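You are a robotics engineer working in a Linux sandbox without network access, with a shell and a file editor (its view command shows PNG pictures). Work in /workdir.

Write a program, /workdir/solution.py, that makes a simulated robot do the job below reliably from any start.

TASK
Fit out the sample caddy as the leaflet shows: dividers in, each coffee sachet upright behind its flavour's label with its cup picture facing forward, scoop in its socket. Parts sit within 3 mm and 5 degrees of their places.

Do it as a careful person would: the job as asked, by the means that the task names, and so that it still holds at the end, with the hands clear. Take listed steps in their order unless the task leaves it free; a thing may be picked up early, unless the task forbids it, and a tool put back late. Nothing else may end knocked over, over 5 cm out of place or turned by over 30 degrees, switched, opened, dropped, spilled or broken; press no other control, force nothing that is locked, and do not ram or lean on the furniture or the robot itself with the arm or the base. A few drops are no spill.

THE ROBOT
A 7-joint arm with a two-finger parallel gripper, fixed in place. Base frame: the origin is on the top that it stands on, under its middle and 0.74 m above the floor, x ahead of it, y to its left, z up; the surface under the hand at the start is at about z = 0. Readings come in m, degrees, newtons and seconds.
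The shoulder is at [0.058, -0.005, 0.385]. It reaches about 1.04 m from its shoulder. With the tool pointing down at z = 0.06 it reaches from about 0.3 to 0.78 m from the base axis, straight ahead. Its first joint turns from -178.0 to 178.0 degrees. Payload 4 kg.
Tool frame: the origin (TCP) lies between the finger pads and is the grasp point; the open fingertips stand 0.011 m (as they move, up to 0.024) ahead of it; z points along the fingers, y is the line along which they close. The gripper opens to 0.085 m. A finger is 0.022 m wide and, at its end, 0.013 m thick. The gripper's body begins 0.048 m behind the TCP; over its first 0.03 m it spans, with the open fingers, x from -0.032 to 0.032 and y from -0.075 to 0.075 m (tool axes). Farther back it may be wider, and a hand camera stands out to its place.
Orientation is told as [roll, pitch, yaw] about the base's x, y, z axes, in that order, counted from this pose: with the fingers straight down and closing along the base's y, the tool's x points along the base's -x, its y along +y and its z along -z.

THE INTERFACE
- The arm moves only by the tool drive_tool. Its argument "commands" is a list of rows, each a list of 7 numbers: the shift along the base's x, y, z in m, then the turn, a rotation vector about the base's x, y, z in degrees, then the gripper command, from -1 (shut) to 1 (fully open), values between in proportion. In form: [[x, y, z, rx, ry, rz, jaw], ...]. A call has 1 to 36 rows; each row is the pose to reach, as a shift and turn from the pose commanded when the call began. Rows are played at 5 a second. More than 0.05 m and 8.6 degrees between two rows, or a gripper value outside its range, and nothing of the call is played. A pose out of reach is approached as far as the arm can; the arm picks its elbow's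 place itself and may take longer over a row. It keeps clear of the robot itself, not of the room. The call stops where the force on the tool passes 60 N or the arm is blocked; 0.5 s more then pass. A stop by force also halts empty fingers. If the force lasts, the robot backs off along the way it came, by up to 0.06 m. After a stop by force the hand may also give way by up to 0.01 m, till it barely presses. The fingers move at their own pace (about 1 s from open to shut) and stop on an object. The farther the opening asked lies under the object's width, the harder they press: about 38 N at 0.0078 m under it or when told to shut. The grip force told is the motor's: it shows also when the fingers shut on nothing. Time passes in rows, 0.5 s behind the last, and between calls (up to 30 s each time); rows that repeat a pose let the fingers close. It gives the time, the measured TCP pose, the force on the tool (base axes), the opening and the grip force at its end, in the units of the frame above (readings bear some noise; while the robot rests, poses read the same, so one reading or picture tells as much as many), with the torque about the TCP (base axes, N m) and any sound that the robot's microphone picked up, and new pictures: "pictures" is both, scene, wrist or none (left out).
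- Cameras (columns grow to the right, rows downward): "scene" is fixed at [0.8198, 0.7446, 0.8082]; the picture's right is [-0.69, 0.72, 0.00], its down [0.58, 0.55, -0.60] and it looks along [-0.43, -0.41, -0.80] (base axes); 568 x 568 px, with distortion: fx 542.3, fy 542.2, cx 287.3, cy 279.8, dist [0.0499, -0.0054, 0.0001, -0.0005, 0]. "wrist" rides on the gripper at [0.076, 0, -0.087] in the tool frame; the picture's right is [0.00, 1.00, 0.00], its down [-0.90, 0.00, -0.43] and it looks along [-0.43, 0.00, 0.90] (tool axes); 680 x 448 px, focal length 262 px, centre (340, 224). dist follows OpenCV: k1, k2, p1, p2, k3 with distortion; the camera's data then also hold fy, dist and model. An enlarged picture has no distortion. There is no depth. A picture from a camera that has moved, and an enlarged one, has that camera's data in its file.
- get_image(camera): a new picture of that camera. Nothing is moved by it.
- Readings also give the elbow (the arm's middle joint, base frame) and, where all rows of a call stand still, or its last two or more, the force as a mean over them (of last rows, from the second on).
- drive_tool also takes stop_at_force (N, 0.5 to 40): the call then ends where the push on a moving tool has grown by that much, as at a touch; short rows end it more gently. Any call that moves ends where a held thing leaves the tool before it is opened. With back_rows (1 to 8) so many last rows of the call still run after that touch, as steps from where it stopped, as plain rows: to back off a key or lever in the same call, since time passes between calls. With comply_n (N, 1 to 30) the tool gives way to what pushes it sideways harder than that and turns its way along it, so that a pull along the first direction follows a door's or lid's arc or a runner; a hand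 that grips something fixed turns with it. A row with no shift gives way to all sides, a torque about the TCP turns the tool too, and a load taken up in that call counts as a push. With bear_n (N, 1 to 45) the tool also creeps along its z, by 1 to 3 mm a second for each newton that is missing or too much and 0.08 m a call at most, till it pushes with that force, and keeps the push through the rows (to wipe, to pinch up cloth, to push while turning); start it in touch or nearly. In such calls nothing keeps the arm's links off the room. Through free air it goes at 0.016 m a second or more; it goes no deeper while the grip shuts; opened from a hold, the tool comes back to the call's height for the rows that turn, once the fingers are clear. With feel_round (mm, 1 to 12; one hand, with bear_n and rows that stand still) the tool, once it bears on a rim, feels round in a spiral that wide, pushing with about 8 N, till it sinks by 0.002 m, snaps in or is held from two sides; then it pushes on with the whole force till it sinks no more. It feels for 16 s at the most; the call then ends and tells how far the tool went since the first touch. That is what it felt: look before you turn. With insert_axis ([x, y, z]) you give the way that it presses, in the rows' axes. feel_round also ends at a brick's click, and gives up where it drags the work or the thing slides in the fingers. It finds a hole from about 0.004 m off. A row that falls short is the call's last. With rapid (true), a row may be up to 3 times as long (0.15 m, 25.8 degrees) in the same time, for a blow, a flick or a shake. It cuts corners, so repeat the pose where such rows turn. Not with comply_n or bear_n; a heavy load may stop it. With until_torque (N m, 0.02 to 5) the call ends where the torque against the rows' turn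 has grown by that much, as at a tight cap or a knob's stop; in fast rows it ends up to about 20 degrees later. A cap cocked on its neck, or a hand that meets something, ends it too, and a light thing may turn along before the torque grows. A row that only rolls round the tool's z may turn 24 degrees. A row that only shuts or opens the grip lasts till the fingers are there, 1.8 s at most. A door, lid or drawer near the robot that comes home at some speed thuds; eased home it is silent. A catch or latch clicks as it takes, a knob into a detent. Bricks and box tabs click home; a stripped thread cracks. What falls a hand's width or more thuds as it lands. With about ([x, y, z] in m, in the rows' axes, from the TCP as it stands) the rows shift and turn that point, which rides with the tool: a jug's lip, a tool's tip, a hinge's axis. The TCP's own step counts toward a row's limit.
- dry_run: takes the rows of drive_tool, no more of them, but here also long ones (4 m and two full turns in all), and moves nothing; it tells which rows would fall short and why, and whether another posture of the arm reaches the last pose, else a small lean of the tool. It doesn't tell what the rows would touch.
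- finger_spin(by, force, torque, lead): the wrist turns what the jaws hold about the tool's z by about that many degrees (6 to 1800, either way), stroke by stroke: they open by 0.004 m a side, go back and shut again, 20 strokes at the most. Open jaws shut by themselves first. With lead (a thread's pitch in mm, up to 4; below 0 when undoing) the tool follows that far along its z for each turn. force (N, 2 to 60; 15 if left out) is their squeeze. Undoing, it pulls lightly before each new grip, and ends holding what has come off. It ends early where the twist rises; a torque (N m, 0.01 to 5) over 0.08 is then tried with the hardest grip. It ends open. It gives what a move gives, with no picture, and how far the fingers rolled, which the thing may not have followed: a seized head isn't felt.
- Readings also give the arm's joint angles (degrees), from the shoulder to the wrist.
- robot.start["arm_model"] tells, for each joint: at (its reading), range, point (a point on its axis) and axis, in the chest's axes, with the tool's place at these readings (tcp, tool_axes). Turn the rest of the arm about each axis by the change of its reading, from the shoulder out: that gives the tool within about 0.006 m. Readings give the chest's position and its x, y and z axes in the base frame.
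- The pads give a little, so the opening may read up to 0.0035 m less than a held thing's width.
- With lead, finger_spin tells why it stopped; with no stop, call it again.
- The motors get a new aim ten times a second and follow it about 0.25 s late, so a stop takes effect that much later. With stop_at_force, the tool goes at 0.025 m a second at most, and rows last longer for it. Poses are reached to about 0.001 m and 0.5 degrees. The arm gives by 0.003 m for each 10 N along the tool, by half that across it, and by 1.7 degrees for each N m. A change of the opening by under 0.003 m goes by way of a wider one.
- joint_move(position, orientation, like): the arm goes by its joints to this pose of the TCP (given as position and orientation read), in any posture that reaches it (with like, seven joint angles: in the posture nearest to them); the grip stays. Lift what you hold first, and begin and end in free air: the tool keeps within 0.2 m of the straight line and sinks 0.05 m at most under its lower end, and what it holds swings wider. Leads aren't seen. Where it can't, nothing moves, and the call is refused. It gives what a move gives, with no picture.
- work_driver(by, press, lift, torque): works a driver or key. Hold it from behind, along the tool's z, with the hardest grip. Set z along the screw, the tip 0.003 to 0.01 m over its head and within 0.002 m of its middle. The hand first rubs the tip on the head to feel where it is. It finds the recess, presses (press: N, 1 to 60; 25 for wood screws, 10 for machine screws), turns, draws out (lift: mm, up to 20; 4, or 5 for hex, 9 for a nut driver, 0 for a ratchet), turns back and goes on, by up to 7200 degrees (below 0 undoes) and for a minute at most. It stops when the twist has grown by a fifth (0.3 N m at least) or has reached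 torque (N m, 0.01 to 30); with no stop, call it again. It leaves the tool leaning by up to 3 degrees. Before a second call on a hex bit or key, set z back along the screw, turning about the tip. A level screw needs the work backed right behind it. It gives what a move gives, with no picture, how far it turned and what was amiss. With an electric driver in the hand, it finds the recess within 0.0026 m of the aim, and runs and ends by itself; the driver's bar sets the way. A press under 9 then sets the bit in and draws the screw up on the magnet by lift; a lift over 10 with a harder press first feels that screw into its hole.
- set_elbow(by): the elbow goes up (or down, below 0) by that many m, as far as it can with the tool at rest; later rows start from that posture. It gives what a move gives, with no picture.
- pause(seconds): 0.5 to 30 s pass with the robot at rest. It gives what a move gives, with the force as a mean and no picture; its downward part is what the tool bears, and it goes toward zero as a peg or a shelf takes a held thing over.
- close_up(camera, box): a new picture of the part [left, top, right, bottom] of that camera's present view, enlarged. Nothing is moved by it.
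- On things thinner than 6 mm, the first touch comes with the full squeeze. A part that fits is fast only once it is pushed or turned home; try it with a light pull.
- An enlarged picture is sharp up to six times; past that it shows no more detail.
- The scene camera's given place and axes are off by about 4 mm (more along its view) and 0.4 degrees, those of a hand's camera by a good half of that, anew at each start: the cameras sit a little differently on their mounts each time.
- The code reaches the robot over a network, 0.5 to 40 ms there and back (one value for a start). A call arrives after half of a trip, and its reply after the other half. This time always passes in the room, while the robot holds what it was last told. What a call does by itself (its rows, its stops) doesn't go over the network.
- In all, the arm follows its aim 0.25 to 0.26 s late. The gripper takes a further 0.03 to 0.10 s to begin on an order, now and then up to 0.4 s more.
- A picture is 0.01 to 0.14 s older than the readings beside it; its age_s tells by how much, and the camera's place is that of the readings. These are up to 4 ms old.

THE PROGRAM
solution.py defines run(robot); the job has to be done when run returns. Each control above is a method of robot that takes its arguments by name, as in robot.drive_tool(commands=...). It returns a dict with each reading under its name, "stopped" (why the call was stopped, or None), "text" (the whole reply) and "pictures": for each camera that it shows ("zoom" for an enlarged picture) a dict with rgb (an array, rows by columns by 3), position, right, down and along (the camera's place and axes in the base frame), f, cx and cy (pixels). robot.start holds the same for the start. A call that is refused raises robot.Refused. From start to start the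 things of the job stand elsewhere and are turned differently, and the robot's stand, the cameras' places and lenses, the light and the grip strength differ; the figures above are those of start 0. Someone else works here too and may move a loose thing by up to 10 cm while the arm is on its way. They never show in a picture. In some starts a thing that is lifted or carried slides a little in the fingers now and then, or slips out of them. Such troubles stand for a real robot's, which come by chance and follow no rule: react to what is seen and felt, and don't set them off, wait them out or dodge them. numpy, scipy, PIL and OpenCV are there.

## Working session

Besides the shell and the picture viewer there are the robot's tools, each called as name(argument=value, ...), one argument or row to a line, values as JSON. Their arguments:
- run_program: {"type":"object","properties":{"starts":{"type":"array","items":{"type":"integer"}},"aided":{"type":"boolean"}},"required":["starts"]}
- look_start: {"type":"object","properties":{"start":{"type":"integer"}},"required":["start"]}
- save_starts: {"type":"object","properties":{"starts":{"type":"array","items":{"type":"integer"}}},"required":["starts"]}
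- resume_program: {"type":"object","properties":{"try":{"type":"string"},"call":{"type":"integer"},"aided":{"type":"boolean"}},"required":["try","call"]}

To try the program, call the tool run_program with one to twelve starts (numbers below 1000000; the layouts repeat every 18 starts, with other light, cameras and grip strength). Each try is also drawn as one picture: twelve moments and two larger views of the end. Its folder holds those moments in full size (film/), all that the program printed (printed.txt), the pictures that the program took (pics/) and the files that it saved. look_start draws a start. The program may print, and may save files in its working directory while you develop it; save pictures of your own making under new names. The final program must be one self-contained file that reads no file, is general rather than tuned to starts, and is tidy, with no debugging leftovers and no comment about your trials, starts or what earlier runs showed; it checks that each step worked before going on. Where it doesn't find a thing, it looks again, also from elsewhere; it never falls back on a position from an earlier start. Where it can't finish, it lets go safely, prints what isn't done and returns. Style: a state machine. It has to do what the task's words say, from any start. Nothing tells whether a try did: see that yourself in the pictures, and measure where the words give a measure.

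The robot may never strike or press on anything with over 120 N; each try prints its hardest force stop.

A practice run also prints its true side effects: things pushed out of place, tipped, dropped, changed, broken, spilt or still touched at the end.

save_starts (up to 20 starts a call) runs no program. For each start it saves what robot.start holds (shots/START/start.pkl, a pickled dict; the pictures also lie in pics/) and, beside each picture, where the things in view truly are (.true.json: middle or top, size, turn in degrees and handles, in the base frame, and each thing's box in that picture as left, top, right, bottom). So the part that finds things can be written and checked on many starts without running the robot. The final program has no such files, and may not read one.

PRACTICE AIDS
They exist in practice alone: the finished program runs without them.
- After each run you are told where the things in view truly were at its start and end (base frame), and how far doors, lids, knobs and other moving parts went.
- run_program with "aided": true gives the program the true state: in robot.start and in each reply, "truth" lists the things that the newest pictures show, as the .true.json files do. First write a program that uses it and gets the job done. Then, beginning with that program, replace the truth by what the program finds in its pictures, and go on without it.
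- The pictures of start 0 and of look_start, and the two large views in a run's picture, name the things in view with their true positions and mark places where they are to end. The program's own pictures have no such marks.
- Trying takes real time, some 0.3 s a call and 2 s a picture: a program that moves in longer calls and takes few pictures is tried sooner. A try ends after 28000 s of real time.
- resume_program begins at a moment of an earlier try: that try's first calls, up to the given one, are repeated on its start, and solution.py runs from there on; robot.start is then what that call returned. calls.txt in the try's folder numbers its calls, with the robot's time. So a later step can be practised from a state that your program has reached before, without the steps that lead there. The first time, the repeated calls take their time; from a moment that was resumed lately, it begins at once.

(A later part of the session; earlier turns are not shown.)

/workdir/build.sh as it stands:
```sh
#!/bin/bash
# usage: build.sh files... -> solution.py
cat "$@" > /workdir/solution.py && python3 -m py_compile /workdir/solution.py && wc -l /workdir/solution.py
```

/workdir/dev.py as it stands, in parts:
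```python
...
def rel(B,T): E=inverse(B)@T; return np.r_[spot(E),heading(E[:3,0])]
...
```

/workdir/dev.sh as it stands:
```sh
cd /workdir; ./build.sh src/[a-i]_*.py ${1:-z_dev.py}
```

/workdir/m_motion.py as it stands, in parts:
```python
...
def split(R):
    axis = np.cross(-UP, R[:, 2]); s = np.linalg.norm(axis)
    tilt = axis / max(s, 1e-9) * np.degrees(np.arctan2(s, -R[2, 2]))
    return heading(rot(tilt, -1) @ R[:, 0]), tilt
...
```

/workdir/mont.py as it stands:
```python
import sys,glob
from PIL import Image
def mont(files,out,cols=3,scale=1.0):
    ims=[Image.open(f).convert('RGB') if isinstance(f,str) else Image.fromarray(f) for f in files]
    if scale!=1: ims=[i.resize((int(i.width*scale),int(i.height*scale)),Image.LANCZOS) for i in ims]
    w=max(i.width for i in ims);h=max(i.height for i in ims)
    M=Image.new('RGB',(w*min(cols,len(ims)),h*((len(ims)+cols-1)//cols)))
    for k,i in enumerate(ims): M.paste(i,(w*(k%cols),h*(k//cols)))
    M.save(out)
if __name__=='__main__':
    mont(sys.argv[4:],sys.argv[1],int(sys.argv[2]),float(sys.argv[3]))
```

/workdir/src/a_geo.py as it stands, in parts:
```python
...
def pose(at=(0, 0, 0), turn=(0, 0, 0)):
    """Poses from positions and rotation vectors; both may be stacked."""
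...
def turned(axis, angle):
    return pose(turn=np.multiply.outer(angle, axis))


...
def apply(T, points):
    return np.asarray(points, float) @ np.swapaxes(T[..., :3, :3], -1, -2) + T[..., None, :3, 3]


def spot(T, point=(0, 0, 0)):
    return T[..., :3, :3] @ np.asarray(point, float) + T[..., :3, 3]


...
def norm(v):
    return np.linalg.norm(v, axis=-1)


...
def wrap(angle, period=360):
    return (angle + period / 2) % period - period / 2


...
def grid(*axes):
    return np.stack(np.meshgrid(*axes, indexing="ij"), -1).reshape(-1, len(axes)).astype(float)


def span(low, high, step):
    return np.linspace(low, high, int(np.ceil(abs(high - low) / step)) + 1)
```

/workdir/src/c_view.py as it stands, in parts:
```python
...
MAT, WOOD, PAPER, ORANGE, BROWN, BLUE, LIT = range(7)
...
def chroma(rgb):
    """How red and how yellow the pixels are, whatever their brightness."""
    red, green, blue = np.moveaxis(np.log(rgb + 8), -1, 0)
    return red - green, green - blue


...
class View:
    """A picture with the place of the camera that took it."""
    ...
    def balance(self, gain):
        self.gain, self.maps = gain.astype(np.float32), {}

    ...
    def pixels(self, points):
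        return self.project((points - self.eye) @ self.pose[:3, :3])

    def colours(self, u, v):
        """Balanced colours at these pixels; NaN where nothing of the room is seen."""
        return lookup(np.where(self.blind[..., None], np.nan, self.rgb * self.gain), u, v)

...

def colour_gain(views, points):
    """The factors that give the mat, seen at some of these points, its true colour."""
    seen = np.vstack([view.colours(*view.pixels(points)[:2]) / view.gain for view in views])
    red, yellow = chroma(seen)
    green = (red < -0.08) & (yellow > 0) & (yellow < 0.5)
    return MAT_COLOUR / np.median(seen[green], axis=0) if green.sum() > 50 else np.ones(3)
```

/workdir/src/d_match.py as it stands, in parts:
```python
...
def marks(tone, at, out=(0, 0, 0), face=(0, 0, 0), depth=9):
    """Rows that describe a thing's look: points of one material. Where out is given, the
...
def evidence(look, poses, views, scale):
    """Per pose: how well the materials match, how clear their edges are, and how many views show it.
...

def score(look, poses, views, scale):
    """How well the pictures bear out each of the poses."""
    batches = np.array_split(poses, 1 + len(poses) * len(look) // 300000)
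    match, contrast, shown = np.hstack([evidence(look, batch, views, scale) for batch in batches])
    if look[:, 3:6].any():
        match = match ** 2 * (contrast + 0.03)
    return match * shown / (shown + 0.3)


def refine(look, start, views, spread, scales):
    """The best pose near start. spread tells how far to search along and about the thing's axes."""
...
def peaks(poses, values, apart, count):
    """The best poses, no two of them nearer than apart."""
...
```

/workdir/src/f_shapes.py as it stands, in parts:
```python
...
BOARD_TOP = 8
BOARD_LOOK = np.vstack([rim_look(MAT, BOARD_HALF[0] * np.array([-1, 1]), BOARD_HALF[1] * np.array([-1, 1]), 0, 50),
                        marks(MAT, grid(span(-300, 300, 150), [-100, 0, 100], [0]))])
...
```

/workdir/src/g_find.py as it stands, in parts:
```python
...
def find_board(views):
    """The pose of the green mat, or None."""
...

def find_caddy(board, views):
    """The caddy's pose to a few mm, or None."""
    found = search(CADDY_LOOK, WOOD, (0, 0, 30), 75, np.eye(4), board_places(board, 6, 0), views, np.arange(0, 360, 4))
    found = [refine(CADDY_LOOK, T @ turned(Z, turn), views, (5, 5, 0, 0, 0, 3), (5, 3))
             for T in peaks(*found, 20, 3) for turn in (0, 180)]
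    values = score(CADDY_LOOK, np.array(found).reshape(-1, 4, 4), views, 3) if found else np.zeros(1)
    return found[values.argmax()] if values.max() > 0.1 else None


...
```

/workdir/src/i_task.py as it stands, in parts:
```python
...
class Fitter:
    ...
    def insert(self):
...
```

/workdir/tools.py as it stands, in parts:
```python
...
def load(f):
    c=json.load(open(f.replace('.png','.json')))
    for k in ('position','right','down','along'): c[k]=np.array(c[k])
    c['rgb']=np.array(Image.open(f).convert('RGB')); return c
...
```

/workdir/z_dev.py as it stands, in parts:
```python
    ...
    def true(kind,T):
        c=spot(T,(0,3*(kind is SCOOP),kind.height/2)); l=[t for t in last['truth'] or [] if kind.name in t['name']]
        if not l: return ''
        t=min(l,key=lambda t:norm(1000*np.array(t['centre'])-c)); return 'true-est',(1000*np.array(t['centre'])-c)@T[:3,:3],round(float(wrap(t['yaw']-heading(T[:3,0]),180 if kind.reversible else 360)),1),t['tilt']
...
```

```bash
cd /workdir && cat src/i_task.py z_dev.py dev.py t_board2.py par.sh
```

```text
# ---------------------------------------------------------------------------- the job

class State(Enum):
    LOCATE = auto()         # find the board
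    SURVEY = auto()         # look over the whole board
    MEASURE = auto()        # measure the caddy and read its labels
    TAKE_STOCK = auto()     # find the parts that aren't in yet
    CHOOSE = auto()         # pick the next step and a part for it
    AIM = auto()            # look at that part closely
    GRASP = auto()
    CARRY = auto()
    INSERT = auto()
    RELEASE = auto()
    CHECK = auto()          # see that the part sits where it should
    PUT_BACK = auto()
    LEAVE = auto()
    DONE = auto()


SURVEY_EYES = ((-320, 70), (-320, -110), (-130, -140), (130, -140), (320, -110), (320, 70), (130, 120), (-130, 120))
NUDGES = ((0, 0), (0, 0), (0, 1.2), (0, -1.2), (1.6, 0), (-1.6, 0), (1.3, 1.5), (-1.3, -1.5), (-1.3, 1.5), (1.3, -1.5))
MAX_SURVEYS, MAX_TRIES = 12, 7


class Fitter:
    """The state machine. Each state is a method that returns the next state."""

    def __init__(self, robot):
        self.robot, self.arm = robot, Arm(robot)
        self.board = self.caddy = self.job = self.plan = self.hold = None
        self.mount, self.gain = np.eye(4), np.ones(3)
        self.jobs, self.loose, self.views = [], [], []
        self.surveys, self.fresh = 0, False

    def run(self):
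        state = State.LOCATE
        while state is not State.DONE:
            state = getattr(self, state.name.lower())()

    # ---- helpers

    def room(self, without=None):
        seated = [Part(job.kind, self.caddy @ job.seat) for job in self.jobs if job.done]
        return Room(self.board, self.caddy, [part for part in self.loose + seated if part is not without])

    def holding(self):
        return self.hold is not None and self.arm.width > 0.3 * self.plan.width

    def travel(self, goal):
        """Go to a tool pose over whatever is in the way."""
        arm, points = self.arm, hand_points(max(self.arm.opening, self.arm.width))
        if self.hold is not None:
            points = np.vstack([points, apply(inverse(self.hold), self.plan.part.kind.body)])
        if arm.follow(journey(arm, self.room(), goal, points)) and arm.joints[5] > 0:
            return True
        if arm.stopped:
            return False
        return arm.unwind(goal) and arm.follow(journey(arm, self.room(), goal, points))

    def picture(self):
        view = self.arm.picture()
        view.place(self.mount)
        view.balance(self.gain)
        return view

    def look(self, eyes, subject, **options):
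        self.travel(viewpoint(self.arm, self.room(), eyes, subject, **options))
        return self.picture()

    def look_at(self, kind, T, sides=(-1, 1)):
        """A picture from a little to one side of a part."""
        top = apply(T, grid([-kind.length / 2, kind.length / 2], [0], [kind.height]))
        subject = top if upright(T) else np.vstack([top, apply(T, kind.body[:1])])
        height = 115 + max(kind.length, 70) / 2
        aside = unit(np.cross(Z, T[:3, 0] + 1e-6 * X))
        return self.look([subject.mean(axis=0) + height * (Z + 0.3 * side * aside) for side in sides], subject)

    def caddy_in(self, views):
        """The caddy's pose as these pictures have it: the arm's readings drift a little from place to place."""
        caddy, _, agreeing = fit_rim(self.caddy, self.mount, views, False)
        return caddy if agreeing > 25 else self.caddy

    def back_off(self, by=35):
        self.arm.move(self.arm.pose @ pose(-by * Z), 15)

    def setback(self):
        """Something isn't as it was thought to be: get clear and look again."""
        self.hold = None
        self.arm.grip(max(self.arm.opening, self.arm.width + 10))
        self.arm.shift(60 * Z, 15)
        return State.SURVEY

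    # ---- finding

    def locate(self):
        views = [View(self.robot.start["pictures"]["scene"])]
        for bearing in (45, 0, 90, -45, None):
            self.board = find_board(views)
            if self.board is not None or bearing is None:
                break
            self.arm.shift((380 - self.arm.at[2]) * Z)
            self.arm.move(tool_pose(spot(turned(Z, bearing), (480, 0, 380)), bearing, -20))
            views += [View(self.robot.get_image(camera="scene")["pictures"]["scene"]), self.picture()]
        return State.LEAVE if self.board is None else State.SURVEY

    def survey(self):
        self.surveys += 1
        if self.surveys > MAX_SURVEYS:
            return State.LEAVE
        self.arm.opening = 85
        stops = np.array(SURVEY_EYES) * (1 - 0.15 * ((self.surveys - 1) % 3))
        first = norm(apply(self.board, np.column_stack([stops, np.full(len(stops), 300)])) - self.arm.at).argmin()
        self.views = [self.look([spot(self.board, (x, y, 335))], [spot(self.board, (0.85 * x, 0.25 * y, 60))])
                      for x, y in np.roll(stops, -first, axis=0)]
        return State.TAKE_STOCK if self.jobs else State.MEASURE

    def measure(self):
        self.gain = colour_gain(self.views, board_places(self.board, 10, -20))
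        for view in self.views:
            view.balance(self.gain)
        self.board = refine(BOARD_LOOK, self.board, self.views, (10, 10, 0, 0, 0, 1), (12, 6, 3))
        caddy = find_caddy(self.board, self.views)
        if caddy is None:
            return State.SURVEY
        self.board = self.board @ turned(Z, 180 * (self.board[:3, 1] @ caddy[:3, 1] < 0))
        self.caddy, yaw = caddy, heading(caddy[:3, 0])
        rim = apply(caddy, grid([-100, 100], [0], [RIM]))
        self.views += [self.look([spot(caddy, eye)], rim, yaws=yaw + np.array(turns)) for eye, turns in (
            ((-20, 0, 255), [0]), ((0, -130, 240), [-90, 90]), ((20, 0, 255), [180]))]
        self.caddy, self.mount, agreeing = fit_rim(caddy, self.mount, self.views, True)
        for view in self.views:
            view.place(self.mount)
        labels = read_labels(self.caddy, self.views[-2:-1])
        if labels is None or agreeing < 150:
            return State.SURVEY
        self.jobs = leaflet_steps(labels)
        return State.TAKE_STOCK

    def take_stock(self):
        wanted = Counter(job.kind for job in self.jobs if not job.done)
        places = board_places(self.board, 3, 0)
        self.loose = find_loose(wanted, places, self.views, True, [(CADDY_SOLID, self.caddy)])
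        self.fresh = True
        return State.CHOOSE

    def plan_for(self, part):
        """The best way to bring this part to the present job's seat, or None."""
        seats = self.caddy @ self.job.seat @ turned(Z, [0, 180] if part.kind.reversible else [0])
        return best_plan(self.arm, self.room(part), part, pinches(part.kind), seats, part.kind.drop)

    def choose(self):
        self.job = next((job for job in self.jobs if not job.done and job.tries < MAX_TRIES), None)
        if self.job is None:
            return State.LEAVE
        plans = [plan for part in self.loose if part.kind is self.job.kind and (plan := self.plan_for(part))]
        self.job.tries += 1
        if not plans:
            return State.SURVEY
        self.plan = min(plans, key=lambda plan: plan.cost)
        return State.AIM

    def aim(self):
        part = self.plan.part
        self.arm.opening = self.plan.opening
        view = self.look_at(part.kind, part.pose)
        part.pose = settle(part.kind, part.pose, [view], 2)
        if quality(part.kind, part.pose, [view]) < 0.4:
            return State.SURVEY
        self.plan = self.plan_for(part)
        return State.GRASP if self.plan else State.CHOOSE

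    # ---- handling

    def grasp(self):
        arm, plan = self.arm, self.plan
        tool = plan.part.pose @ plan.grasp
        arm.opening = plan.opening
        if not self.travel(tool @ pose(-35 * Z)):
            return self.setback()
        for back in (10, 0):
            if not arm.move(tool @ pose(-back * Z), 10, stop_at_force=4):
                break
        if norm(arm.at - spot(tool)) > 5:
            self.back_off()
            return State.SURVEY
        error = inverse(tool) @ arm.pose
        arm.grip(0)
        if not 0.3 * plan.width < arm.width < plan.width + 4:
            arm.grip(plan.opening)
            self.back_off()
            return State.SURVEY
        self.hold = plan.grasp @ pose(spot(error) * [1, 0, 1], turn_of(error) * Y)
        self.loose.remove(plan.part)
        return State.CARRY

    def entry(self):
        """How high the part's foot is above its seat when it reaches the caddy."""
        return {LONG: RIM - FLOOR, SCOOP: SOCKET_TOP - FLOOR}.get(self.job.kind, SHORT.height)

    def carry(self):
        self.arm.shift(40 * Z, 20)
        if self.holding():
            self.travel(moved(self.plan.target, (self.entry() + 30) * Z) @ self.hold)
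        if not self.holding():
            return self.setback()
        return State.PUT_BACK if self.arm.stopped or self.arm.fell_short else State.INSERT

    def lower(self, target, heights, force=4):
        """Lower the held part in legs, each aimed anew, until it touches. Returns its height above the target."""
        for height in heights:
            if not self.arm.move(moved(target, height * Z) @ self.hold, 8, stop_at_force=force):
                break
        return (self.arm.pose @ inverse(self.hold))[2, 3] - target[2, 3]

    def insert(self):
        entry = self.entry()
        self.lower(self.plan.target, [entry + 16])
        target = self.caddy_in([self.picture()]) @ inverse(self.caddy) @ self.plan.target
        for attempt, nudge in enumerate(NUDGES):
            height = self.lower(target @ pose((*nudge, 0)), [entry + 6, entry - 14], 4 + attempt / 3)
            if not self.arm.stopped:
                height = self.lower(target, [14, -4], 4 + attempt / 3)
            if not self.holding():
                self.setback()
                return State.CHECK
            if height < self.job.kind.drop + 12:
                return State.RELEASE
            self.arm.shift((entry + 16 - height) * Z, 8)
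        return State.PUT_BACK

    def release(self):
        arm, kind = self.arm, self.job.kind
        arm.grip(min(arm.width + (22 if kind is SCOOP else 10), 85))
        self.hold = None
        self.back_off(40)
        if kind is SHORT:
            self.press(self.plan.target)
        return State.CHECK

    def press(self, seat):
        """Press a divider home with the shut fingertips."""
        arm = self.arm
        arm.grip(0)
        tool = seat @ self.plan.grasp
        lowest = apply(tool, hand_points(0))[:, 2].min()
        arm.move(moved(tool, (spot(seat)[2] + SHORT.height - 4 - lowest) * Z), 8, stop_at_force=5)
        arm.shift(25 * Z, 15)

    def check(self):
        job = self.job
        self.arm.opening = 24
        views = [self.picture(), self.look_at(job.kind, self.caddy @ job.seat, sides=[-1])]
        seat = self.caddy_in(views[1:]) @ job.seat
        found = refine(job.kind.crest, seat, views[1:], (1.5, 1.5, 0, 0, 0, 2), (2, 1))
        job.done = True
        return State.CHOOSE

    def put_back(self):
        """Set the part down where it came from."""
        origin = self.plan.part.pose
        if self.travel(moved(origin, 40 * Z) @ self.hold):
            self.lower(origin, [25, -3])
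        return self.setback()

    def leave(self):
        self.arm.shift(max(260 - self.arm.at[2], 0) * Z)
        if not self.jobs:
            print("Not done: the caddy and its labels weren't found.")
        for job in self.jobs:
            if not job.done:
                print(f"Not done: {job.kind.name} in the {job.where}.")
        return State.DONE


def run(robot):
    Fitter(robot).run()


import pickle, time as _time, traceback
def run(robot):
    np.set_printoptions(suppress=True, precision=1, linewidth=200)
    log=open('log.txt','w'); shots=[]; last={'r':robot.start,'n':0,'truth':robot.start.get('truth')}
    def P(*x): print(*x,file=log,flush=True)
    class Spy:
        start=robot.start; Refused=robot.Refused
        def __getattr__(s,name):
            def call(**k):
                r=getattr(robot,name)(**k); last['n']+=1
                if 'position' in r: last['r']=r
                if r.get('pictures'): last['truth']=r.get('truth')
                if (r.get('stopped') and 'stop_at_force' not in k) or 'out of reach' in r['text'] or name=='joint_move' or r.get('sound'): P('    !',name,last['n'],r.get('stopped'),r.get('sound'),r['text'][:150] if 'out of reach' in r['text'] else '',np.array(r['joint angles']))
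                return r
            return call
    f=Fitter(Spy()); G=globals(); now={'s':None}
    def rel(B,T): E=inverse(B)@T; return np.r_[spot(E),heading(E[:3,0]),angle_between(T[:3,2],Z)]
    def true(kind,T):
        c=spot(T,(0,3*(kind is SCOOP),kind.height/2)); l=[t for t in last['truth'] or [] if kind.name in t['name']]
        if not l: return ''
        t=min(l,key=lambda t:norm(1000*np.array(t['centre'])-c)); return 'true-est',(1000*np.array(t['centre'])-c)@T[:3,:3],round(float(wrap(t['yaw']-heading(T[:3,0]),180 if kind.reversible else 360)),1),t['tilt']
    pic=f.picture
    def picture():
        v=pic(); shots.append(dict(n=last['n'],state=now['s'],width=f.arm.width,tool=f.arm.pose,truth=last['truth'],job=f.jobs.index(f.job) if f.job else None,part=f.plan and (f.plan.part.kind.name,f.plan.part.pose),hold=f.hold,done=[j.done for j in f.jobs])); return v
    f.picture=picture
    low=f.lower
    def lower(target,heights,*a):
        h=low(target,heights,*a); P('      low',heights,'->',rel(target,f.arm.pose@inverse(f.hold)),f.arm.force if f.arm.stopped else ''); return h
    f.lower=lower
    state=State.LOCATE
    try:
        while state is not State.DONE:
            now['s']=state.name; t=_time.process_time(); before=f.plan and f.plan.part.pose; new=getattr(f,state.name.lower())(); x=[]
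            if state is State.MEASURE and f.caddy is not None: x=[rel(f.board,f.caddy),spot(f.mount),turn_of(f.mount)*10]
            if state is State.TAKE_STOCK: x=['\n     '+' '.join(map(str,(p.kind.name,rel(f.board,p.pose),'%.2f'%quality(p.kind,p.pose,f.views)))) for p in f.loose]
            if state is State.CHOOSE and f.job: x=[f.job.kind.name,f.job.where]
            if state is State.AIM and f.plan: p=f.plan.part; x=[rel(f.board,p.pose),'moved',rel(before,p.pose)[[0,1,3]],*true(p.kind,p.pose),'lean',round(angle_between((p.pose@f.plan.grasp)[:3,2],-Z)),'cost',round(f.plan.cost)]
            if state in (State.GRASP,State.CARRY): x=['w %.1f'%f.arm.width,np.array(f.arm.joints).round()]
            if state is State.CHECK: x=true(f.job.kind,f.caddy@f.job.seat)
            P('%s>%s #%d t%.0f cpu%.0f'%(state.name,new.name,last['n'],last['r']['time'],_time.process_time()-t),*x); state=new
    except Exception:
        P(traceback.format_exc()); raise
    finally:
        pickle.dump(dict(shots=shots,board=f.board,caddy=f.caddy,mount=f.mount,gain=f.gain),open('dev.pkl','wb'))
import glob,pickle,json,time,sys
from PIL import Image
from mont import mont
def use(*fs):
    for f in fs: exec(compile(open(f'src/{f}.py').read(),f,'exec'),globals())
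use('a_geo','c_view','d_match','e_arm','f_shapes','g_find')
np.set_printoptions(suppress=True,precision=2,linewidth=170)
def picture(f):
    c=json.load(open(f.replace('.png','.json'))); c['rgb']=np.array(Image.open(f).convert('RGB')); return c
def wrist(f,width=85):
    c=picture(f); T=View(c).told@inverse(CAMERA)
    return View(c,[apply(T,l) for l in hand_outline(width)])
def survey(run):
    B=np.load(run+'/board.npy')@pose((0,0,8)); vs=[wrist(f) for f in sorted(glob.glob(run+'/pics/*wrist.png'))[1:]]
    return B,vs
def shown(v):
    im=np.clip(v.rgb*v.gain,0,255); im[v.blind>0]=im[v.blind>0]*.6+[60,0,60]; return im.astype('u1')
SACH=[(-205,110,4,0),(-205,55,5,0),(-205,0,6,0),(-205,-55,4,180),(-205,-110,5,0),(215,55,6,0),(215,0,5,180),(215,-55,4,0),(215,-110,6,0)]
def rel(B,T): E=inverse(B)@T; return np.r_[spot(E),heading(E[:3,0])]
def prepared(r):
    B,vs=survey(r); g=colour_gain(vs,board_places(B,10,-5))
    for v in vs: v.balance(g)
    C=find_caddy(B,vs[:6]); C,m,n=fit_rim(C,np.eye(4),vs,True)
    for v in vs: v.place(m)
    return B,vs,C,m,n
def truths(B,r):
    t=[(LONG,pose((0,y,0))) for y in (65,115)]+[(SHORT,pose((-305,y,0),90*Z)) for y in (70,-70)]+[(SACHETS[f-4],pose((x,y,0),a*Z)) for x,y,f,a in SACH]
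    if int(r.split('start')[1])%18 not in (5,11): t.append((SCOOP,pose((310,-50,0))))
    return [(k,B@T) for k,T in t]
def outside_caddy(C,P,m=0):
    L=apply(inverse(C),P); return (abs(L[:,0])>121+m)|(abs(L[:,1])>44+m)
exec(open('/workdir/dev.py').read())
from t_board import true_board
E=[]
for i in sorted(int(x.split('/')[1]) for x in glob.glob('shots/*')):
    d=pickle.load(open(f'shots/{i}/start.pkl','rb')); v=View(d['pictures']['scene']); B=find_board([v])
    e=rel(true_board(i),B) if B is not None else np.full(4,999); E.append([i,norm(e[:2]),abs(wrap(e[3],180)),0 if B is None else score(BOARD_LOOK,B[None],[v],6)[0]])
E=np.array(E); print(E[E[:,1]>20],E.max(0),E.min(0))
export OMP_NUM_THREADS=1 OPENBLAS_NUM_THREADS=1; cd /workdir; python3 $1 0 > /tmp/o0 2>&1 & python3 $1 1 > /tmp/o1 2>&1; wait; cat /tmp/o0 /tmp/o1
```

```bash
cd /workdir && cat mont.py t_board.py | head -60; python3 - <<'E'
import pickle,numpy as np
from PIL import Image
ims=[pickle.load(open(f'shots/{i}/start.pkl','rb'))['pictures']['scene']['rgb'] for i in (3,6,19,22,32,0)]
im=np.vstack([np.hstack(ims[:3]),np.hstack(ims[3:])]); Image.fromarray(im).resize((1278,852)).save('/tmp/m.png')
E
```

```text
import sys,glob
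from PIL import Image
def mont(files,out,cols=3,scale=1.0):
    ims=[Image.open(f).convert('RGB') if isinstance(f,str) else Image.fromarray(f) for f in files]
    if scale!=1: ims=[i.resize((int(i.width*scale),int(i.height*scale)),Image.LANCZOS) for i in ims]
    w=max(i.width for i in ims);h=max(i.height for i in ims)
    M=Image.new('RGB',(w*min(cols,len(ims)),h*((len(ims)+cols-1)//cols)))
    for k,i in enumerate(ims): M.paste(i,(w*(k%cols),h*(k//cols)))
    M.save(out)
if __name__=='__main__':
    mont(sys.argv[4:],sys.argv[1],int(sys.argv[2]),float(sys.argv[3]))
import glob,pickle,json,time
for f in ('a_geo','c_view','d_match','e_arm'): exec(open(f'src/{f}.py').read())
np.set_printoptions(suppress=True,precision=2)
def rim(tone,half_x,half_y,z,step):
    return np.vstack([m for s in (-1,1) for m in (marks(tone,grid(span(-half_x+5,half_x-5,step),[s*half_y],[z]),s*Y,depth=20),marks(tone,grid([s*half_x],span(-half_y+5,half_y-5,step),[z]),s*X,depth=20))])
BOARD=np.vstack([rim(MAT,357.5,157.5,0,40),marks(MAT,grid(span(-300,300,150),[-100,0,100],[0]))])
def find_board(views):
    places=grid(span(-100,900,20),span(-800,800,20),[8])
    green=score(marks(MAT,grid([-60,0,60],[-60,0,60],[0])),pose(places),views,30)
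    places=places[green>0.15]
    poses=(pose(places)[:,None]@turned(Z,np.arange(0,180,6))).reshape(-1,4,4)
    c=[refine(BOARD,p,views,(12,12,0,0,0,3),(16,8,4)) for p in peaks(poses,score(BOARD,poses,views,24),40,3)]
    s=score(BOARD,np.array(c),views,6); return c[s.argmax()],s.max()
def true_board(i):
    th=[t for c in ('scene','wrist') for t in json.load(open(f'shots/{i}/pics/000_{c}.true.json'))['things'] if t['name']=='long divider']
    B=turned(Z,th[0]['yaw']); return pose(np.array(th[0]['centre'])*1000-spot(B,(0,65,28)))@B
if __name__=='__main__':
  for i in sorted(int(x.split('/')[1]) for x in glob.glob('shots/*')):
    d=pickle.load(open(f'shots/{i}/start.pkl','rb')); t=time.time()
    v=View(d['pictures']['scene']); B,s=find_board([v]); E=inverse(true_board(i))@B
    print(i,spot(E)[:2].round(),round(wrap(heading(E[:3,0]),180),1),round(float(s),2),colour_gain([v],B),round(time.time()-t,1),end=' | ')
  r=type('R',(),{'start':d})(); a=Arm(r); print(a.pose@CAMERA-View(d['pictures']['wrist']).told,a.posture(a.pose,a.swivel),a.joints)
```

View /tmp/m.png

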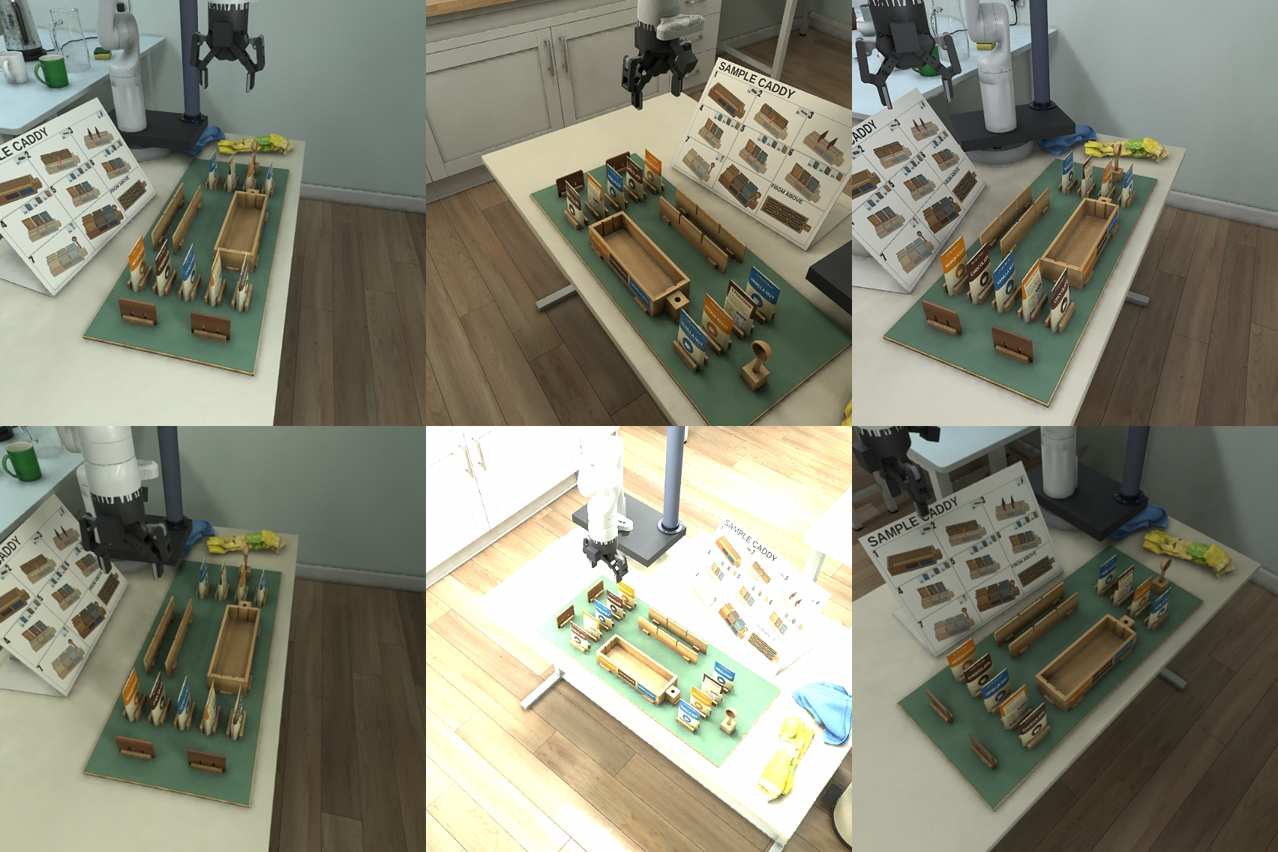

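```bash
cd /workdir && cat > /tmp/t.py <<'E'
exec(open('/workdir/dev.py').read())
import sys; sys.path.insert(0,'/workdir')
def true_board(i):
    th=[t for c in ('scene','wrist') for t in json.load(open(f'shots/{i}/pics/000_{c}.true.json'))['things'] if t['name']=='long divider']
    B=turned(Z,th[0]['yaw']); return pose(np.array(th[0]['centre'])*1000-spot(B,(0,65,28)))@B
R=[]
for i in sorted(int(x.split('/')[1]) for x in glob.glob('shots/*')):
    d=pickle.load(open(f'shots/{i}/start.pkl','rb')); v=View(d['pictures']['scene']); B=true_board(i)
    P=apply(B,np.vstack([grid(span(-340,340,10),[150,-150],[0]),grid([-345,345],span(-140,140,10),[0])])); c=np.nanmedian(v.colours(*v.pixels(P)[:2]),axis=0)
    places = grid(span(-300, 1000, 20), span(-1000, 1000, 20), [BOARD_TOP])
    s=v.colours(*v.pixels(places)[:2]); r,y=chroma(s); ok=(y>0)&(y<.5)
    R.append([i,*c,*chroma(c),np.sort(r[ok])[[50,100,150]].tolist()[1]]); 
R=np.array(R); print(R.min(0),R.max(0)); print(R[:,[0,4,5,6]].T)
E
PYTHONPATH=. python3 /tmp/t.py
```

```text
Traceback (most recent call last):
  File "/tmp/t.py", line 1, in <module>
    exec(open('/workdir/dev.py').read())
    ~~~~^^^^^^^^^^^^^^^^^^^^^^^^^^^^^^^^
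  File "<string>", line 6, in <module>
  File "<string>", line 5, in use
  File "a_geo", line 12, in <module>
    R.append([i,*c,*chroma(c),np.sort(r[ok])[[50,100,150]].tolist()[1]]);
    ^^^^^^
ModuleNotFoundError: No module named 'cv2'
```

```bash
cd /workdir && echo $PYTHONPATH; PYTHONPATH=$PYTHONPATH:. python3 /tmp/t.py
```

```text
[ 0.   63.57 73.33 54.84 -0.26  0.14 -0.31] [ 47.   217.26 254.14 218.39  -0.01   0.28  -0.15]
[[ 0.    1.    2.    3.    4.    5.    6.    7.    8.    9.   10.   11.   12.   13.   14.   15.   16.   17.   18.   19.   20.   21.   22.   23.   24.   25.   26.
  27.   28.   29.   30.   31.   32.   33.   34.   35.   41.   47.  ]
 [-0.01 -0.17 -0.16 -0.18 -0.16 -0.19 -0.19 -0.05 -0.13 -0.19 -0.24 -0.2  -0.1  -0.22 -0.23 -0.2  -0.11 -0.12 -0.14 -0.2  -0.17 -0.18 -0.25 -0.11 -0.21 -0.23 -0.16
  -0.03 -0.26 -0.15 -0.16 -0.12 -0.15 -0.09 -0.19 -0.24 -0.22 -0.19]
 [ 0.22  0.23  0.18  0.21  0.2   0.25  0.28  0.27  0.17  0.18  0.2   0.25  0.23  0.27  0.21  0.28  0.22  0.17  0.19  0.16  0.21  0.17  0.25  0.26  0.24  0.18  0.25
   0.22  0.26  0.27  0.22  0.18  0.15  0.26  0.2   0.14  0.23  0.2 ]
 [-0.26 -0.19 -0.26 -0.28 -0.21 -0.25 -0.21 -0.2  -0.3  -0.25 -0.24 -0.23 -0.22 -0.23 -0.25 -0.21 -0.2  -0.21 -0.2  -0.24 -0.22 -0.22 -0.26 -0.2  -0.25 -0.25 -0.19
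  -0.23 -0.26 -0.15 -0.21 -0.24 -0.22 -0.18 -0.23 -0.3  -0.31 -0.22]]
```

```bash
cd /workdir && python3 - <<'E'
import re
p='src/c_view.py'; s=open(p).read()
s=s.replace('''def colour_gain(views, points):
    """The factors that give the mat, seen at some of these points, its true colour."""''','''def colour_gain(views, points, reddest=-0.08):
    """The factors that give the mat, seen at some of these points, its true colour."""''')
s=s.replace("green = (red < -0.08) &","green = (red < reddest) &")
open(p,'w').write(s)
p='src/g_find.py'; s=open(p).read()
a=s.index('def find_board'); b=s.index('def find_caddy')
s=s[:a]+'''def find_board(views):
    """The pose of the green mat, or None. The light isn't known yet, so several colour balances are tried."""
    places, found = grid(span(-300, 1000, 20), span(-1000, 1000, 20), [BOARD_TOP]), [(0.1, None)]
    for reddest in (-0.08, -0.14, -0.2):
        for view in views:
            view.balance(colour_gain([view], places, reddest))
        green = score(marks(MAT, grid([-60, 0, 60], [-60, 0, 60], [0])), pose(places), views, 30) > 0.15
        if green.any():
            poses = (pose(places[green])[:, None] @ turned(Z, np.arange(0, 180, 6))).reshape(-1, 4, 4)
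            for T in peaks(poses, score(BOARD_LOOK, poses, views, 24), 40, 4):
                T = refine(BOARD_LOOK, T, views, (12, 12, 0, 0, 0, 3), (16, 8, 4))
                found.append((score(BOARD_LOOK, T[None], views, 6)[0], T))
    return max(found, key=lambda pair: pair[0])[1]


'''+s[b:]
open(p,'w').write(s)
E
cat > t_board2.py <<'E'
exec(open('/workdir/dev.py').read())
def true_board(i):
    th=[t for c in ('scene','wrist') for t in json.load(open(f'shots/{i}/pics/000_{c}.true.json'))['things'] if t['name']=='long divider']
    B=turned(Z,th[0]['yaw']); return pose(np.array(th[0]['centre'])*1000-spot(B,(0,65,28)))@B
E=[]
for i in sorted(int(x.split('/')[1]) for x in glob.glob('shots/*'))[int(sys.argv[1])::2]:
    d=pickle.load(open(f'shots/{i}/start.pkl','rb')); v=View(d['pictures']['scene']); t=time.time(); B=find_board([v])
    e=rel(true_board(i),B) if B is not None else np.full(4,999); E.append([i,norm(e[:2]),abs(wrap(e[3],180)),0 if B is None else score(BOARD_LOOK,B[None],[v],6)[0],time.time()-t])
E=np.array(E); print(E[E[:,1]>20],E.max(0),E.min(0))
E
bash par.sh t_board2.py
```

```text
[[  6.   459.65  87.16   0.14   2.58]] [ 41.   459.65  87.16   0.52   4.25] [0.   2.37 0.03 0.13 2.04]
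[] [47.   18.17  0.55  0.38  4.56] [1.   0.7  0.07 0.1  1.82]
```

```bash
cd /workdir && cat > /tmp/t.py <<'E'
exec(open('/workdir/dev.py').read())
def true_board(i):
    th=[t for c in ('scene','wrist') for t in json.load(open(f'shots/{i}/pics/000_{c}.true.json'))['things'] if t['name']=='long divider']
    B=turned(Z,th[0]['yaw']); return pose(np.array(th[0]['centre'])*1000-spot(B,(0,65,28)))@B
for i in (6,24,3,0,32):
    d=pickle.load(open(f'shots/{i}/start.pkl','rb')); v=View(d['pictures']['scene']); B=true_board(i)
    places=grid(span(-300, 1000, 20), span(-1000, 1000, 20), [BOARD_TOP])
    for reddest in (-0.08, -0.14, -0.2):
        v.balance(colour_gain([v],places,reddest)); T=refine(BOARD_LOOK,B,[v],(12, 12, 0, 0, 0, 3), (16, 8, 4))
        print(i,reddest,v.gain,rel(B,T),[np.ravel(evidence(BOARD_LOOK,T[None],[v],s)) for s in (24,6)],score(marks(MAT, grid([-60, 0, 60], [-60, 0, 60], [0])), pose(spot(B))[None], [v], 30))
E
python3 /tmp/t.py
```

```text
6 -0.08 [1.42 1.46 1.56] [  0.28 -10.14   0.     0.59] [array([0.49, 0.44, 0.96]), array([0.55, 0.56, 0.96])] [0.26]
6 -0.14 [1.43 1.47 1.57] [  0.22 -10.17   0.     0.61] [array([0.48, 0.44, 0.96]), array([0.54, 0.56, 0.96])] [0.26]
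6 -0.2 [1.43 1.44 1.56] [ 0.05 -9.81  0.    0.54] [array([0.48, 0.44, 0.96]), array([0.54, 0.55, 0.96])] [0.26]
24 -0.08 [1.41 1.4  1.43] [ 8.34 11.48  0.   -0.32] [array([0.69, 0.64, 1.  ]), array([0.76, 0.76, 1.  ])] [0.4]
24 -0.14 [1.41 1.4  1.42] [ 8.23 11.54  0.   -0.3 ] [array([0.69, 0.64, 1.  ]), array([0.76, 0.76, 1.  ])] [0.4]
24 -0.2 [1.4  1.39 1.42] [ 8.04 11.51  0.   -0.26] [array([0.69, 0.64, 1.  ]), array([0.75, 0.76, 1.  ])] [0.4]
3 -0.08 [0.93 1.07 0.94] [  1.85 -43.9    0.    -0.61] [array([0.75, 0.13, 1.  ]), array([0.83, 0.35, 1.  ])] [0.37]
3 -0.14 [1.38 1.34 1.33] [ 3.19  0.55  0.   -0.37] [array([0.54, 0.47, 1.  ]), array([0.74, 0.66, 1.  ])] [0.35]
3 -0.2 [1.4  1.34 1.33] [ 3.33  0.68  0.   -0.36] [array([0.53, 0.47, 1.  ]), array([0.73, 0.66, 1.  ])] [0.34]
0 -0.08 [1.79 1.75 1.76] [-5.18 11.79  0.    0.23] [array([0.54, 0.5 , 1.  ]), array([0.68, 0.68, 1.  ])] [0.28]
0 -0.14 [1.79 1.74 1.76] [-5.01 11.95  0.    0.28] [array([0.54, 0.5 , 1.  ]), array([0.67, 0.67, 1.  ])] [0.28]
0 -0.2 [1.78 1.72 1.75] [-4.93 11.87  0.    0.25] [array([0.54, 0.49, 1.  ]), array([0.67, 0.67, 1.  ])] [0.28]
32 -0.08 [0.49 0.5  0.5 ] [  5.7  -12.47   0.    -0.25] [array([0.54, 0.51, 1.  ]), array([0.66, 0.66, 1.  ])] [0.28]
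32 -0.14 [0.49 0.5  0.5 ] [  5.64 -12.41   0.    -0.27] [array([0.53, 0.51, 1.  ]), array([0.65, 0.65, 1.  ])] [0.28]
32 -0.2 [0.52 0.54 0.54] [  5.4  -12.39   0.    -0.19] [array([0.53, 0.51, 1.  ]), array([0.65, 0.65, 1.  ])] [0.28]
```

```bash
cd /workdir && cat > /tmp/t.py <<'E'
exec(open('/workdir/dev.py').read())
d=pickle.load(open(f'shots/6/start.pkl','rb')); v=View(d['pictures']['scene'])
for k in range(3):
    T=find_board([v]); print(rel(np.eye(4),T),[np.ravel(evidence(BOARD_LOOK,T[None],[v],s)) for s in (24,6)], v.pixels(spot(T)[None]))
E
python3 /tmp/t.py
```

```text
[-59.36 171.63   8.    87.07] [array([0.7 , 0.48, 0.21]), array([0.8 , 0.51, 0.21])] (array([631.15]), array([473.]), array([798.]))
[-59.14 171.43   8.    87.13] [array([0.7 , 0.48, 0.21]), array([0.8 , 0.51, 0.21])] (array([631.09]), array([472.8]), array([798.21]))
[-58.9  171.1    8.    87.25] [array([0.7 , 0.48, 0.21]), array([0.8 , 0.51, 0.21])] (array([631.07]), array([472.53]), array([798.49]))
```

```bash
cd /workdir && python3 - <<'E'
p='src/d_match.py'; s=open(p).read()
s=s.replace('''def score(look, poses, views, scale):
    """How well the pictures bear out each of the poses."""''','''def score(look, poses, views, scale, least=0):
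    """How well the pictures bear out each of the poses; 0 where they show less of the look than least."""''')
s=s.replace("return match * shown / (shown + 0.3)","return match * shown / (shown + 0.3) * (shown >= least)")
open(p,'w').write(s)
p='src/g_find.py'; s=open(p).read()
s=s.replace("score(BOARD_LOOK, poses, views, 24), 40, 4)","score(BOARD_LOOK, poses, views, 24, 0.6), 40, 3)").replace("score(BOARD_LOOK, T[None], views, 6)[0], T)","score(BOARD_LOOK, T[None], views, 6, 0.6)[0], T)").replace("[(0.1, None)]","[(0.08, None)]")
open(p,'w').write(s)
E
bash par.sh t_board2.py; bash dev.sh
```

```text
[] [41.   13.74  0.63  0.52  2.99] [0.   2.47 0.02 0.13 1.49]
[] [47.   18.05  0.62  0.38  3.27] [1.   0.62 0.07 0.1  1.92]
1153 /workdir/solution.py
```

run_program(
  starts=[1,2,12,14],
  aided=true,
)

```text
start 1: the program ran to its end; ended at 516 s after 324 calls; force stops 0; side effects: none; picture: runs/014_start1/film.png
truly, at the start (base frame, m): long divider middle [0.463, -0.046, 0.036], turned 135.0 degrees; long divider middle [0.428, -0.081, 0.036], turned 135.0 degrees; short divider middle [0.774, -0.166, 0.036], turned -135.0 degrees; short divider middle [0.675, -0.265, 0.036], turned -135.0 degrees; medium roast sachet middle [0.576, -0.223, 0.058], turned 135.0 degrees; medium roast sachet middle [0.396, 0.191, 0.058], turned 135.0 degrees; medium roast sachet middle [0.693, -0.106, 0.058], turned -45.0 degrees; chocolate sachet middle [0.732, -0.067, 0.058], turned 135.0 degrees; chocolate sachet middle [0.357, 0.152, 0.058], turned -45.0 degrees; chocolate sachet middle [0.615, -0.184, 0.058], turned 135.0 degrees; vanilla nut sachet middle [0.654, -0.145, 0.058], turned 135.0 degrees; vanilla nut sachet middle [0.318, 0.113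, 0.058], turned 135.0 degrees; vanilla nut sachet middle [0.435, 0.23, 0.058], turned 135.0 degrees; coffee scoop middle [0.323, 0.253, 0.063], turned 135.0 degrees; sample caddy middle [0.554, 0.061, 0.034], turned 135.0 degrees; caddy board middle [0.509, 0.0, 0.019], turned 135.0 degrees
truly, at the end (base frame, m): long divider middle [0.556, 0.04, 0.042], turned 135.0 degrees; long divider middle [0.574, 0.058, 0.042], turned 135.0 degrees; short divider middle [0.538, 0.076, 0.042], turned 46.0 degrees; short divider middle [0.592, 0.022, 0.042], turned -136.0 degrees; medium roast sachet middle [0.638, 0.013, 0.064], turned 135.0 degrees; medium roast sachet middle [0.601, -0.023, 0.064], turned 135.0 degrees; medium roast sachet middle [0.618, -0.006, 0.064], turned 135.0 degrees; chocolate sachet middle [0.564, 0.049, 0.064], turned 135.0 degrees; chocolate sachet middle [0.583, 0.066, 0.064], turned 135.0 degrees; chocolate sachet middle [0.547, 0.029, 0.064], turned 135.0 degrees; vanilla nut sachet middle [0.492, 0.082, 0.064], turned 135.0 degrees; vanilla nut sachet middle [0.53, 0.121, 0.064], turned 134.0 degrees; vanilla nut sachet middle [0.51, 0.101, 0.064], turned 135.0 degrees; coffee scoop middle [0.466, 0.143, 0.069], turned 136.0 degrees; sample caddy middle [0.554, 0.06, 0.034], turned 135.0 degrees; caddy board middle [0.509, 0.0, 0.019], turned 135.0 degrees

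start 2: the program ran to its end; ended at 645 s after 406 calls; force stops 0; side effects: none; picture: runs/014_start2/film.png
truly, at the start (base frame, m): long divider middle [0.295, 0.44, 0.036], turned 90.0 degrees; long divider middle [0.245, 0.44, 0.036], turned 90.0 degrees; short divider middle [0.43, 0.135, 0.036], turned -180.0 degrees; short divider middle [0.29, 0.135, 0.036], turned -180.0 degrees; medium roast sachet middle [0.25, 0.235, 0.058], turned 90.0 degrees; medium roast sachet middle [0.415, 0.655, 0.058], turned 90.0 degrees; medium roast sachet middle [0.415, 0.235, 0.058], turned -90.0 degrees; chocolate sachet middle [0.47, 0.235, 0.058], turned 90.0 degrees; chocolate sachet middle [0.36, 0.655, 0.058], turned -90.0 degrees; chocolate sachet middle [0.305, 0.235, 0.058], turned 90.0 degrees; vanilla nut sachet middle [0.36, 0.235, 0.058], turned 90.0 degrees; vanilla nut sachet middle [0.305, 0.655, 0.058], turned 90.0 degrees; vanilla nut sachet middle [0.47, 0.655, 0.058], turned 90.0 degrees; coffee scoop middle [0.407, 0.75, 0.063], turned 90.0 degrees; sample caddy middle [0.435, 0.451, 0.034], turned 90.0 degrees
truly, at the end (base frame, m): long divider middle [0.423, 0.436, 0.042], turned 90.0 degrees; long divider middle [0.449, 0.436, 0.042], turned 90.0 degrees; short divider middle [0.436, 0.398, 0.042], turned -179.0 degrees; short divider middle [0.435, 0.474, 0.042], turned -180.0 degrees; medium roast sachet middle [0.41, 0.36, 0.064], turned 90.0 degrees; medium roast sachet middle [0.463, 0.362, 0.064], turned 90.0 degrees; medium roast sachet middle [0.436, 0.359, 0.064], turned 90.0 degrees; chocolate sachet middle [0.411, 0.434, 0.064], turned 90.0 degrees; chocolate sachet middle [0.36, 0.655, 0.058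], turned -90.0 degrees; chocolate sachet middle [0.436, 0.437, 0.064], turned 90.0 degrees; vanilla nut sachet middle [0.436, 0.511, 0.064], turned 90.0 degrees; vanilla nut sachet middle [0.411, 0.511, 0.064], turned 90.0 degrees; vanilla nut sachet middle [0.462, 0.512, 0.064], turned 90.0 degrees; coffee scoop middle [0.431, 0.572, 0.069], turned 90.0 degrees; sample caddy middle [0.435, 0.452, 0.034], turned 90.0 degrees; caddy board middle [0.36, 0.44, 0.019], turned 90.0 degrees
Not done: chocolate sachet in the front row.

start 12: the program ran to its end; ended at 655 s after 414 calls; force stops 0; side effects: none; picture: runs/014_start12/film.png
truly, at the start (base frame, m): long divider middle [0.392, 0.025, 0.036], turned 135.0 degrees; long divider middle [0.357, -0.011, 0.036], turned 135.0 degrees; short divider middle [0.704, -0.095, 0.036], turned -135.0 degrees; short divider middle [0.605, -0.194, 0.036], turned -135.0 degrees; medium roast sachet middle [0.506, -0.152, 0.058], turned 135.0 degrees; medium roast sachet middle [0.325, 0.262, 0.058], turned 135.0 degrees; medium roast sachet middle [0.622, -0.035, 0.058], turned -45.0 degrees; chocolate sachet middle [0.661, 0.004, 0.058], turned 135.0 degrees; chocolate sachet middle [0.286, 0.223, 0.058], turned -45.0 degrees; chocolate sachet middle [0.544, -0.113, 0.058], turned 135.0 degrees; vanilla nut sachet middle [0.583, -0.074, 0.058], turned 135.0 degrees; vanilla nut sachet middle [0.247, 0.184, 0.058], turned 135.0 degrees; vanilla nut sachet middle [0.364, 0.301, 0.058], turned 135.0 degrees; coffee scoop middle [0.253, 0.323, 0.063], turned 135.0 degrees; sample caddy middle [0.484, 0.132, 0.034], turned 135.0 degrees; caddy board middle [0.438, 0.071, 0.019], turned 135.0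 degrees
truly, at the end (base frame, m): long divider middle [0.486, 0.111, 0.042], turned 135.0 degrees; long divider middle [0.505, 0.13, 0.042], turned 135.0 degrees; short divider middle [0.523, 0.094, 0.042], turned -134.0 degrees; short divider middle [0.469, 0.147, 0.042], turned -135.0 degrees; medium roast sachet middle [0.531, 0.049, 0.064], turned 135.0 degrees; medium roast sachet middle [0.568, 0.086, 0.064], turned 135.0 degrees; medium roast sachet middle [0.55, 0.067, 0.064], turned 135.0 degrees; chocolate sachet middle [0.496, 0.121, 0.064], turned 135.0 degrees; chocolate sachet middle [0.514, 0.139, 0.064], turned 135.0 degrees; chocolate sachet middle [0.478, 0.103, 0.064], turned 135.0 degrees; vanilla nut sachet middle [0.424, 0.157, 0.064], turned 135.0 degrees; vanilla nut sachet middle [0.458, 0.193, 0.064], turned 136.0 degrees; vanilla nut sachet middle [0.442, 0.175, 0.064], turned 135.0 degrees; coffee scoop middle [0.395, 0.215, 0.069], turned 135.0 degrees; sample caddy middle [0.484, 0.132, 0.034], turned 135.0 degrees; caddy board middle [0.438, 0.071, 0.019], turned 135.0 degrees

start 14: the program ran to its end; ended at 574 s after 370 calls; force stops 0; side effects: none; picture: runs/014_start14/film.png
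truly, at the start (base frame, m): long divider middle [0.295, 0.44, 0.036], turned 90.0 degrees; long divider middle [0.245, 0.44, 0.036], turned 90.0 degrees; short divider middle [0.43, 0.135, 0.036], turned -180.0 degrees; short divider middle [0.29, 0.135, 0.036], turned -180.0 degrees; medium roast sachet middle [0.25, 0.235, 0.058], turned 90.0 degrees; medium roast sachet middle [0.415, 0.655, 0.058], turned 90.0 degrees; medium roast sachet middle [0.415, 0.235, 0.058], turned -90.0 degrees; chocolate sachet middle [0.47, 0.235, 0.058], turned 90.0 degrees; chocolate sachet middle [0.36, 0.655, 0.058], turned -90.0 degrees; chocolate sachet middle [0.305, 0.235, 0.058], turned 90.0 degrees; vanilla nut sachet middle [0.36, 0.235, 0.058], turned 90.0 degrees; vanilla nut sachet middle [0.305, 0.655, 0.058], turned 90.0 degrees; vanilla nut sachet middle [0.47, 0.655, 0.058], turned 90.0 degrees; coffee scoop middle [0.407, 0.75, 0.063], turned 90.0 degrees; caddy leaflet middle [0.035, 0.569, 0.133], turned 79.0 degrees; caddy board middle [0.36, 0.44, 0.019], turned 90.0 degrees
truly, at the end (base frame, m): long divider middle [0.421, 0.436, 0.042], turned 90.0 degrees; long divider middle [0.448, 0.436, 0.042], turned 90.0 degrees; short divider middle [0.434, 0.398, 0.042], turned -180.0 degrees; short divider middle [0.434, 0.474, 0.042], turned 0.0 degrees; medium roast sachet middle [0.434, 0.359, 0.064], turned 90.0 degrees; medium roast sachet middle [0.459, 0.361, 0.064], turned 90.0 degrees; medium roast sachet middle [0.408, 0.361, 0.064], turned 90.0 degrees; chocolate sachet middle [0.407, 0.435, 0.064], turned 90.0 degrees; chocolate sachet middle [0.46, 0.437, 0.064], turned 91.0 degrees; chocolate sachet middle [0.433, 0.436, 0.064], turned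 90.0 degrees; vanilla nut sachet middle [0.433, 0.511, 0.064], turned 90.0 degrees; vanilla nut sachet middle [0.407, 0.511, 0.064], turned 90.0 degrees; vanilla nut sachet middle [0.459, 0.511, 0.064], turned 90.0 degrees; coffee scoop middle [0.431, 0.573, 0.069], turned 90.0 degrees; sample caddy middle [0.434, 0.451, 0.034], turned 90.0 degrees; caddy board middle [0.36, 0.44, 0.019], turned 90.0 degrees
```

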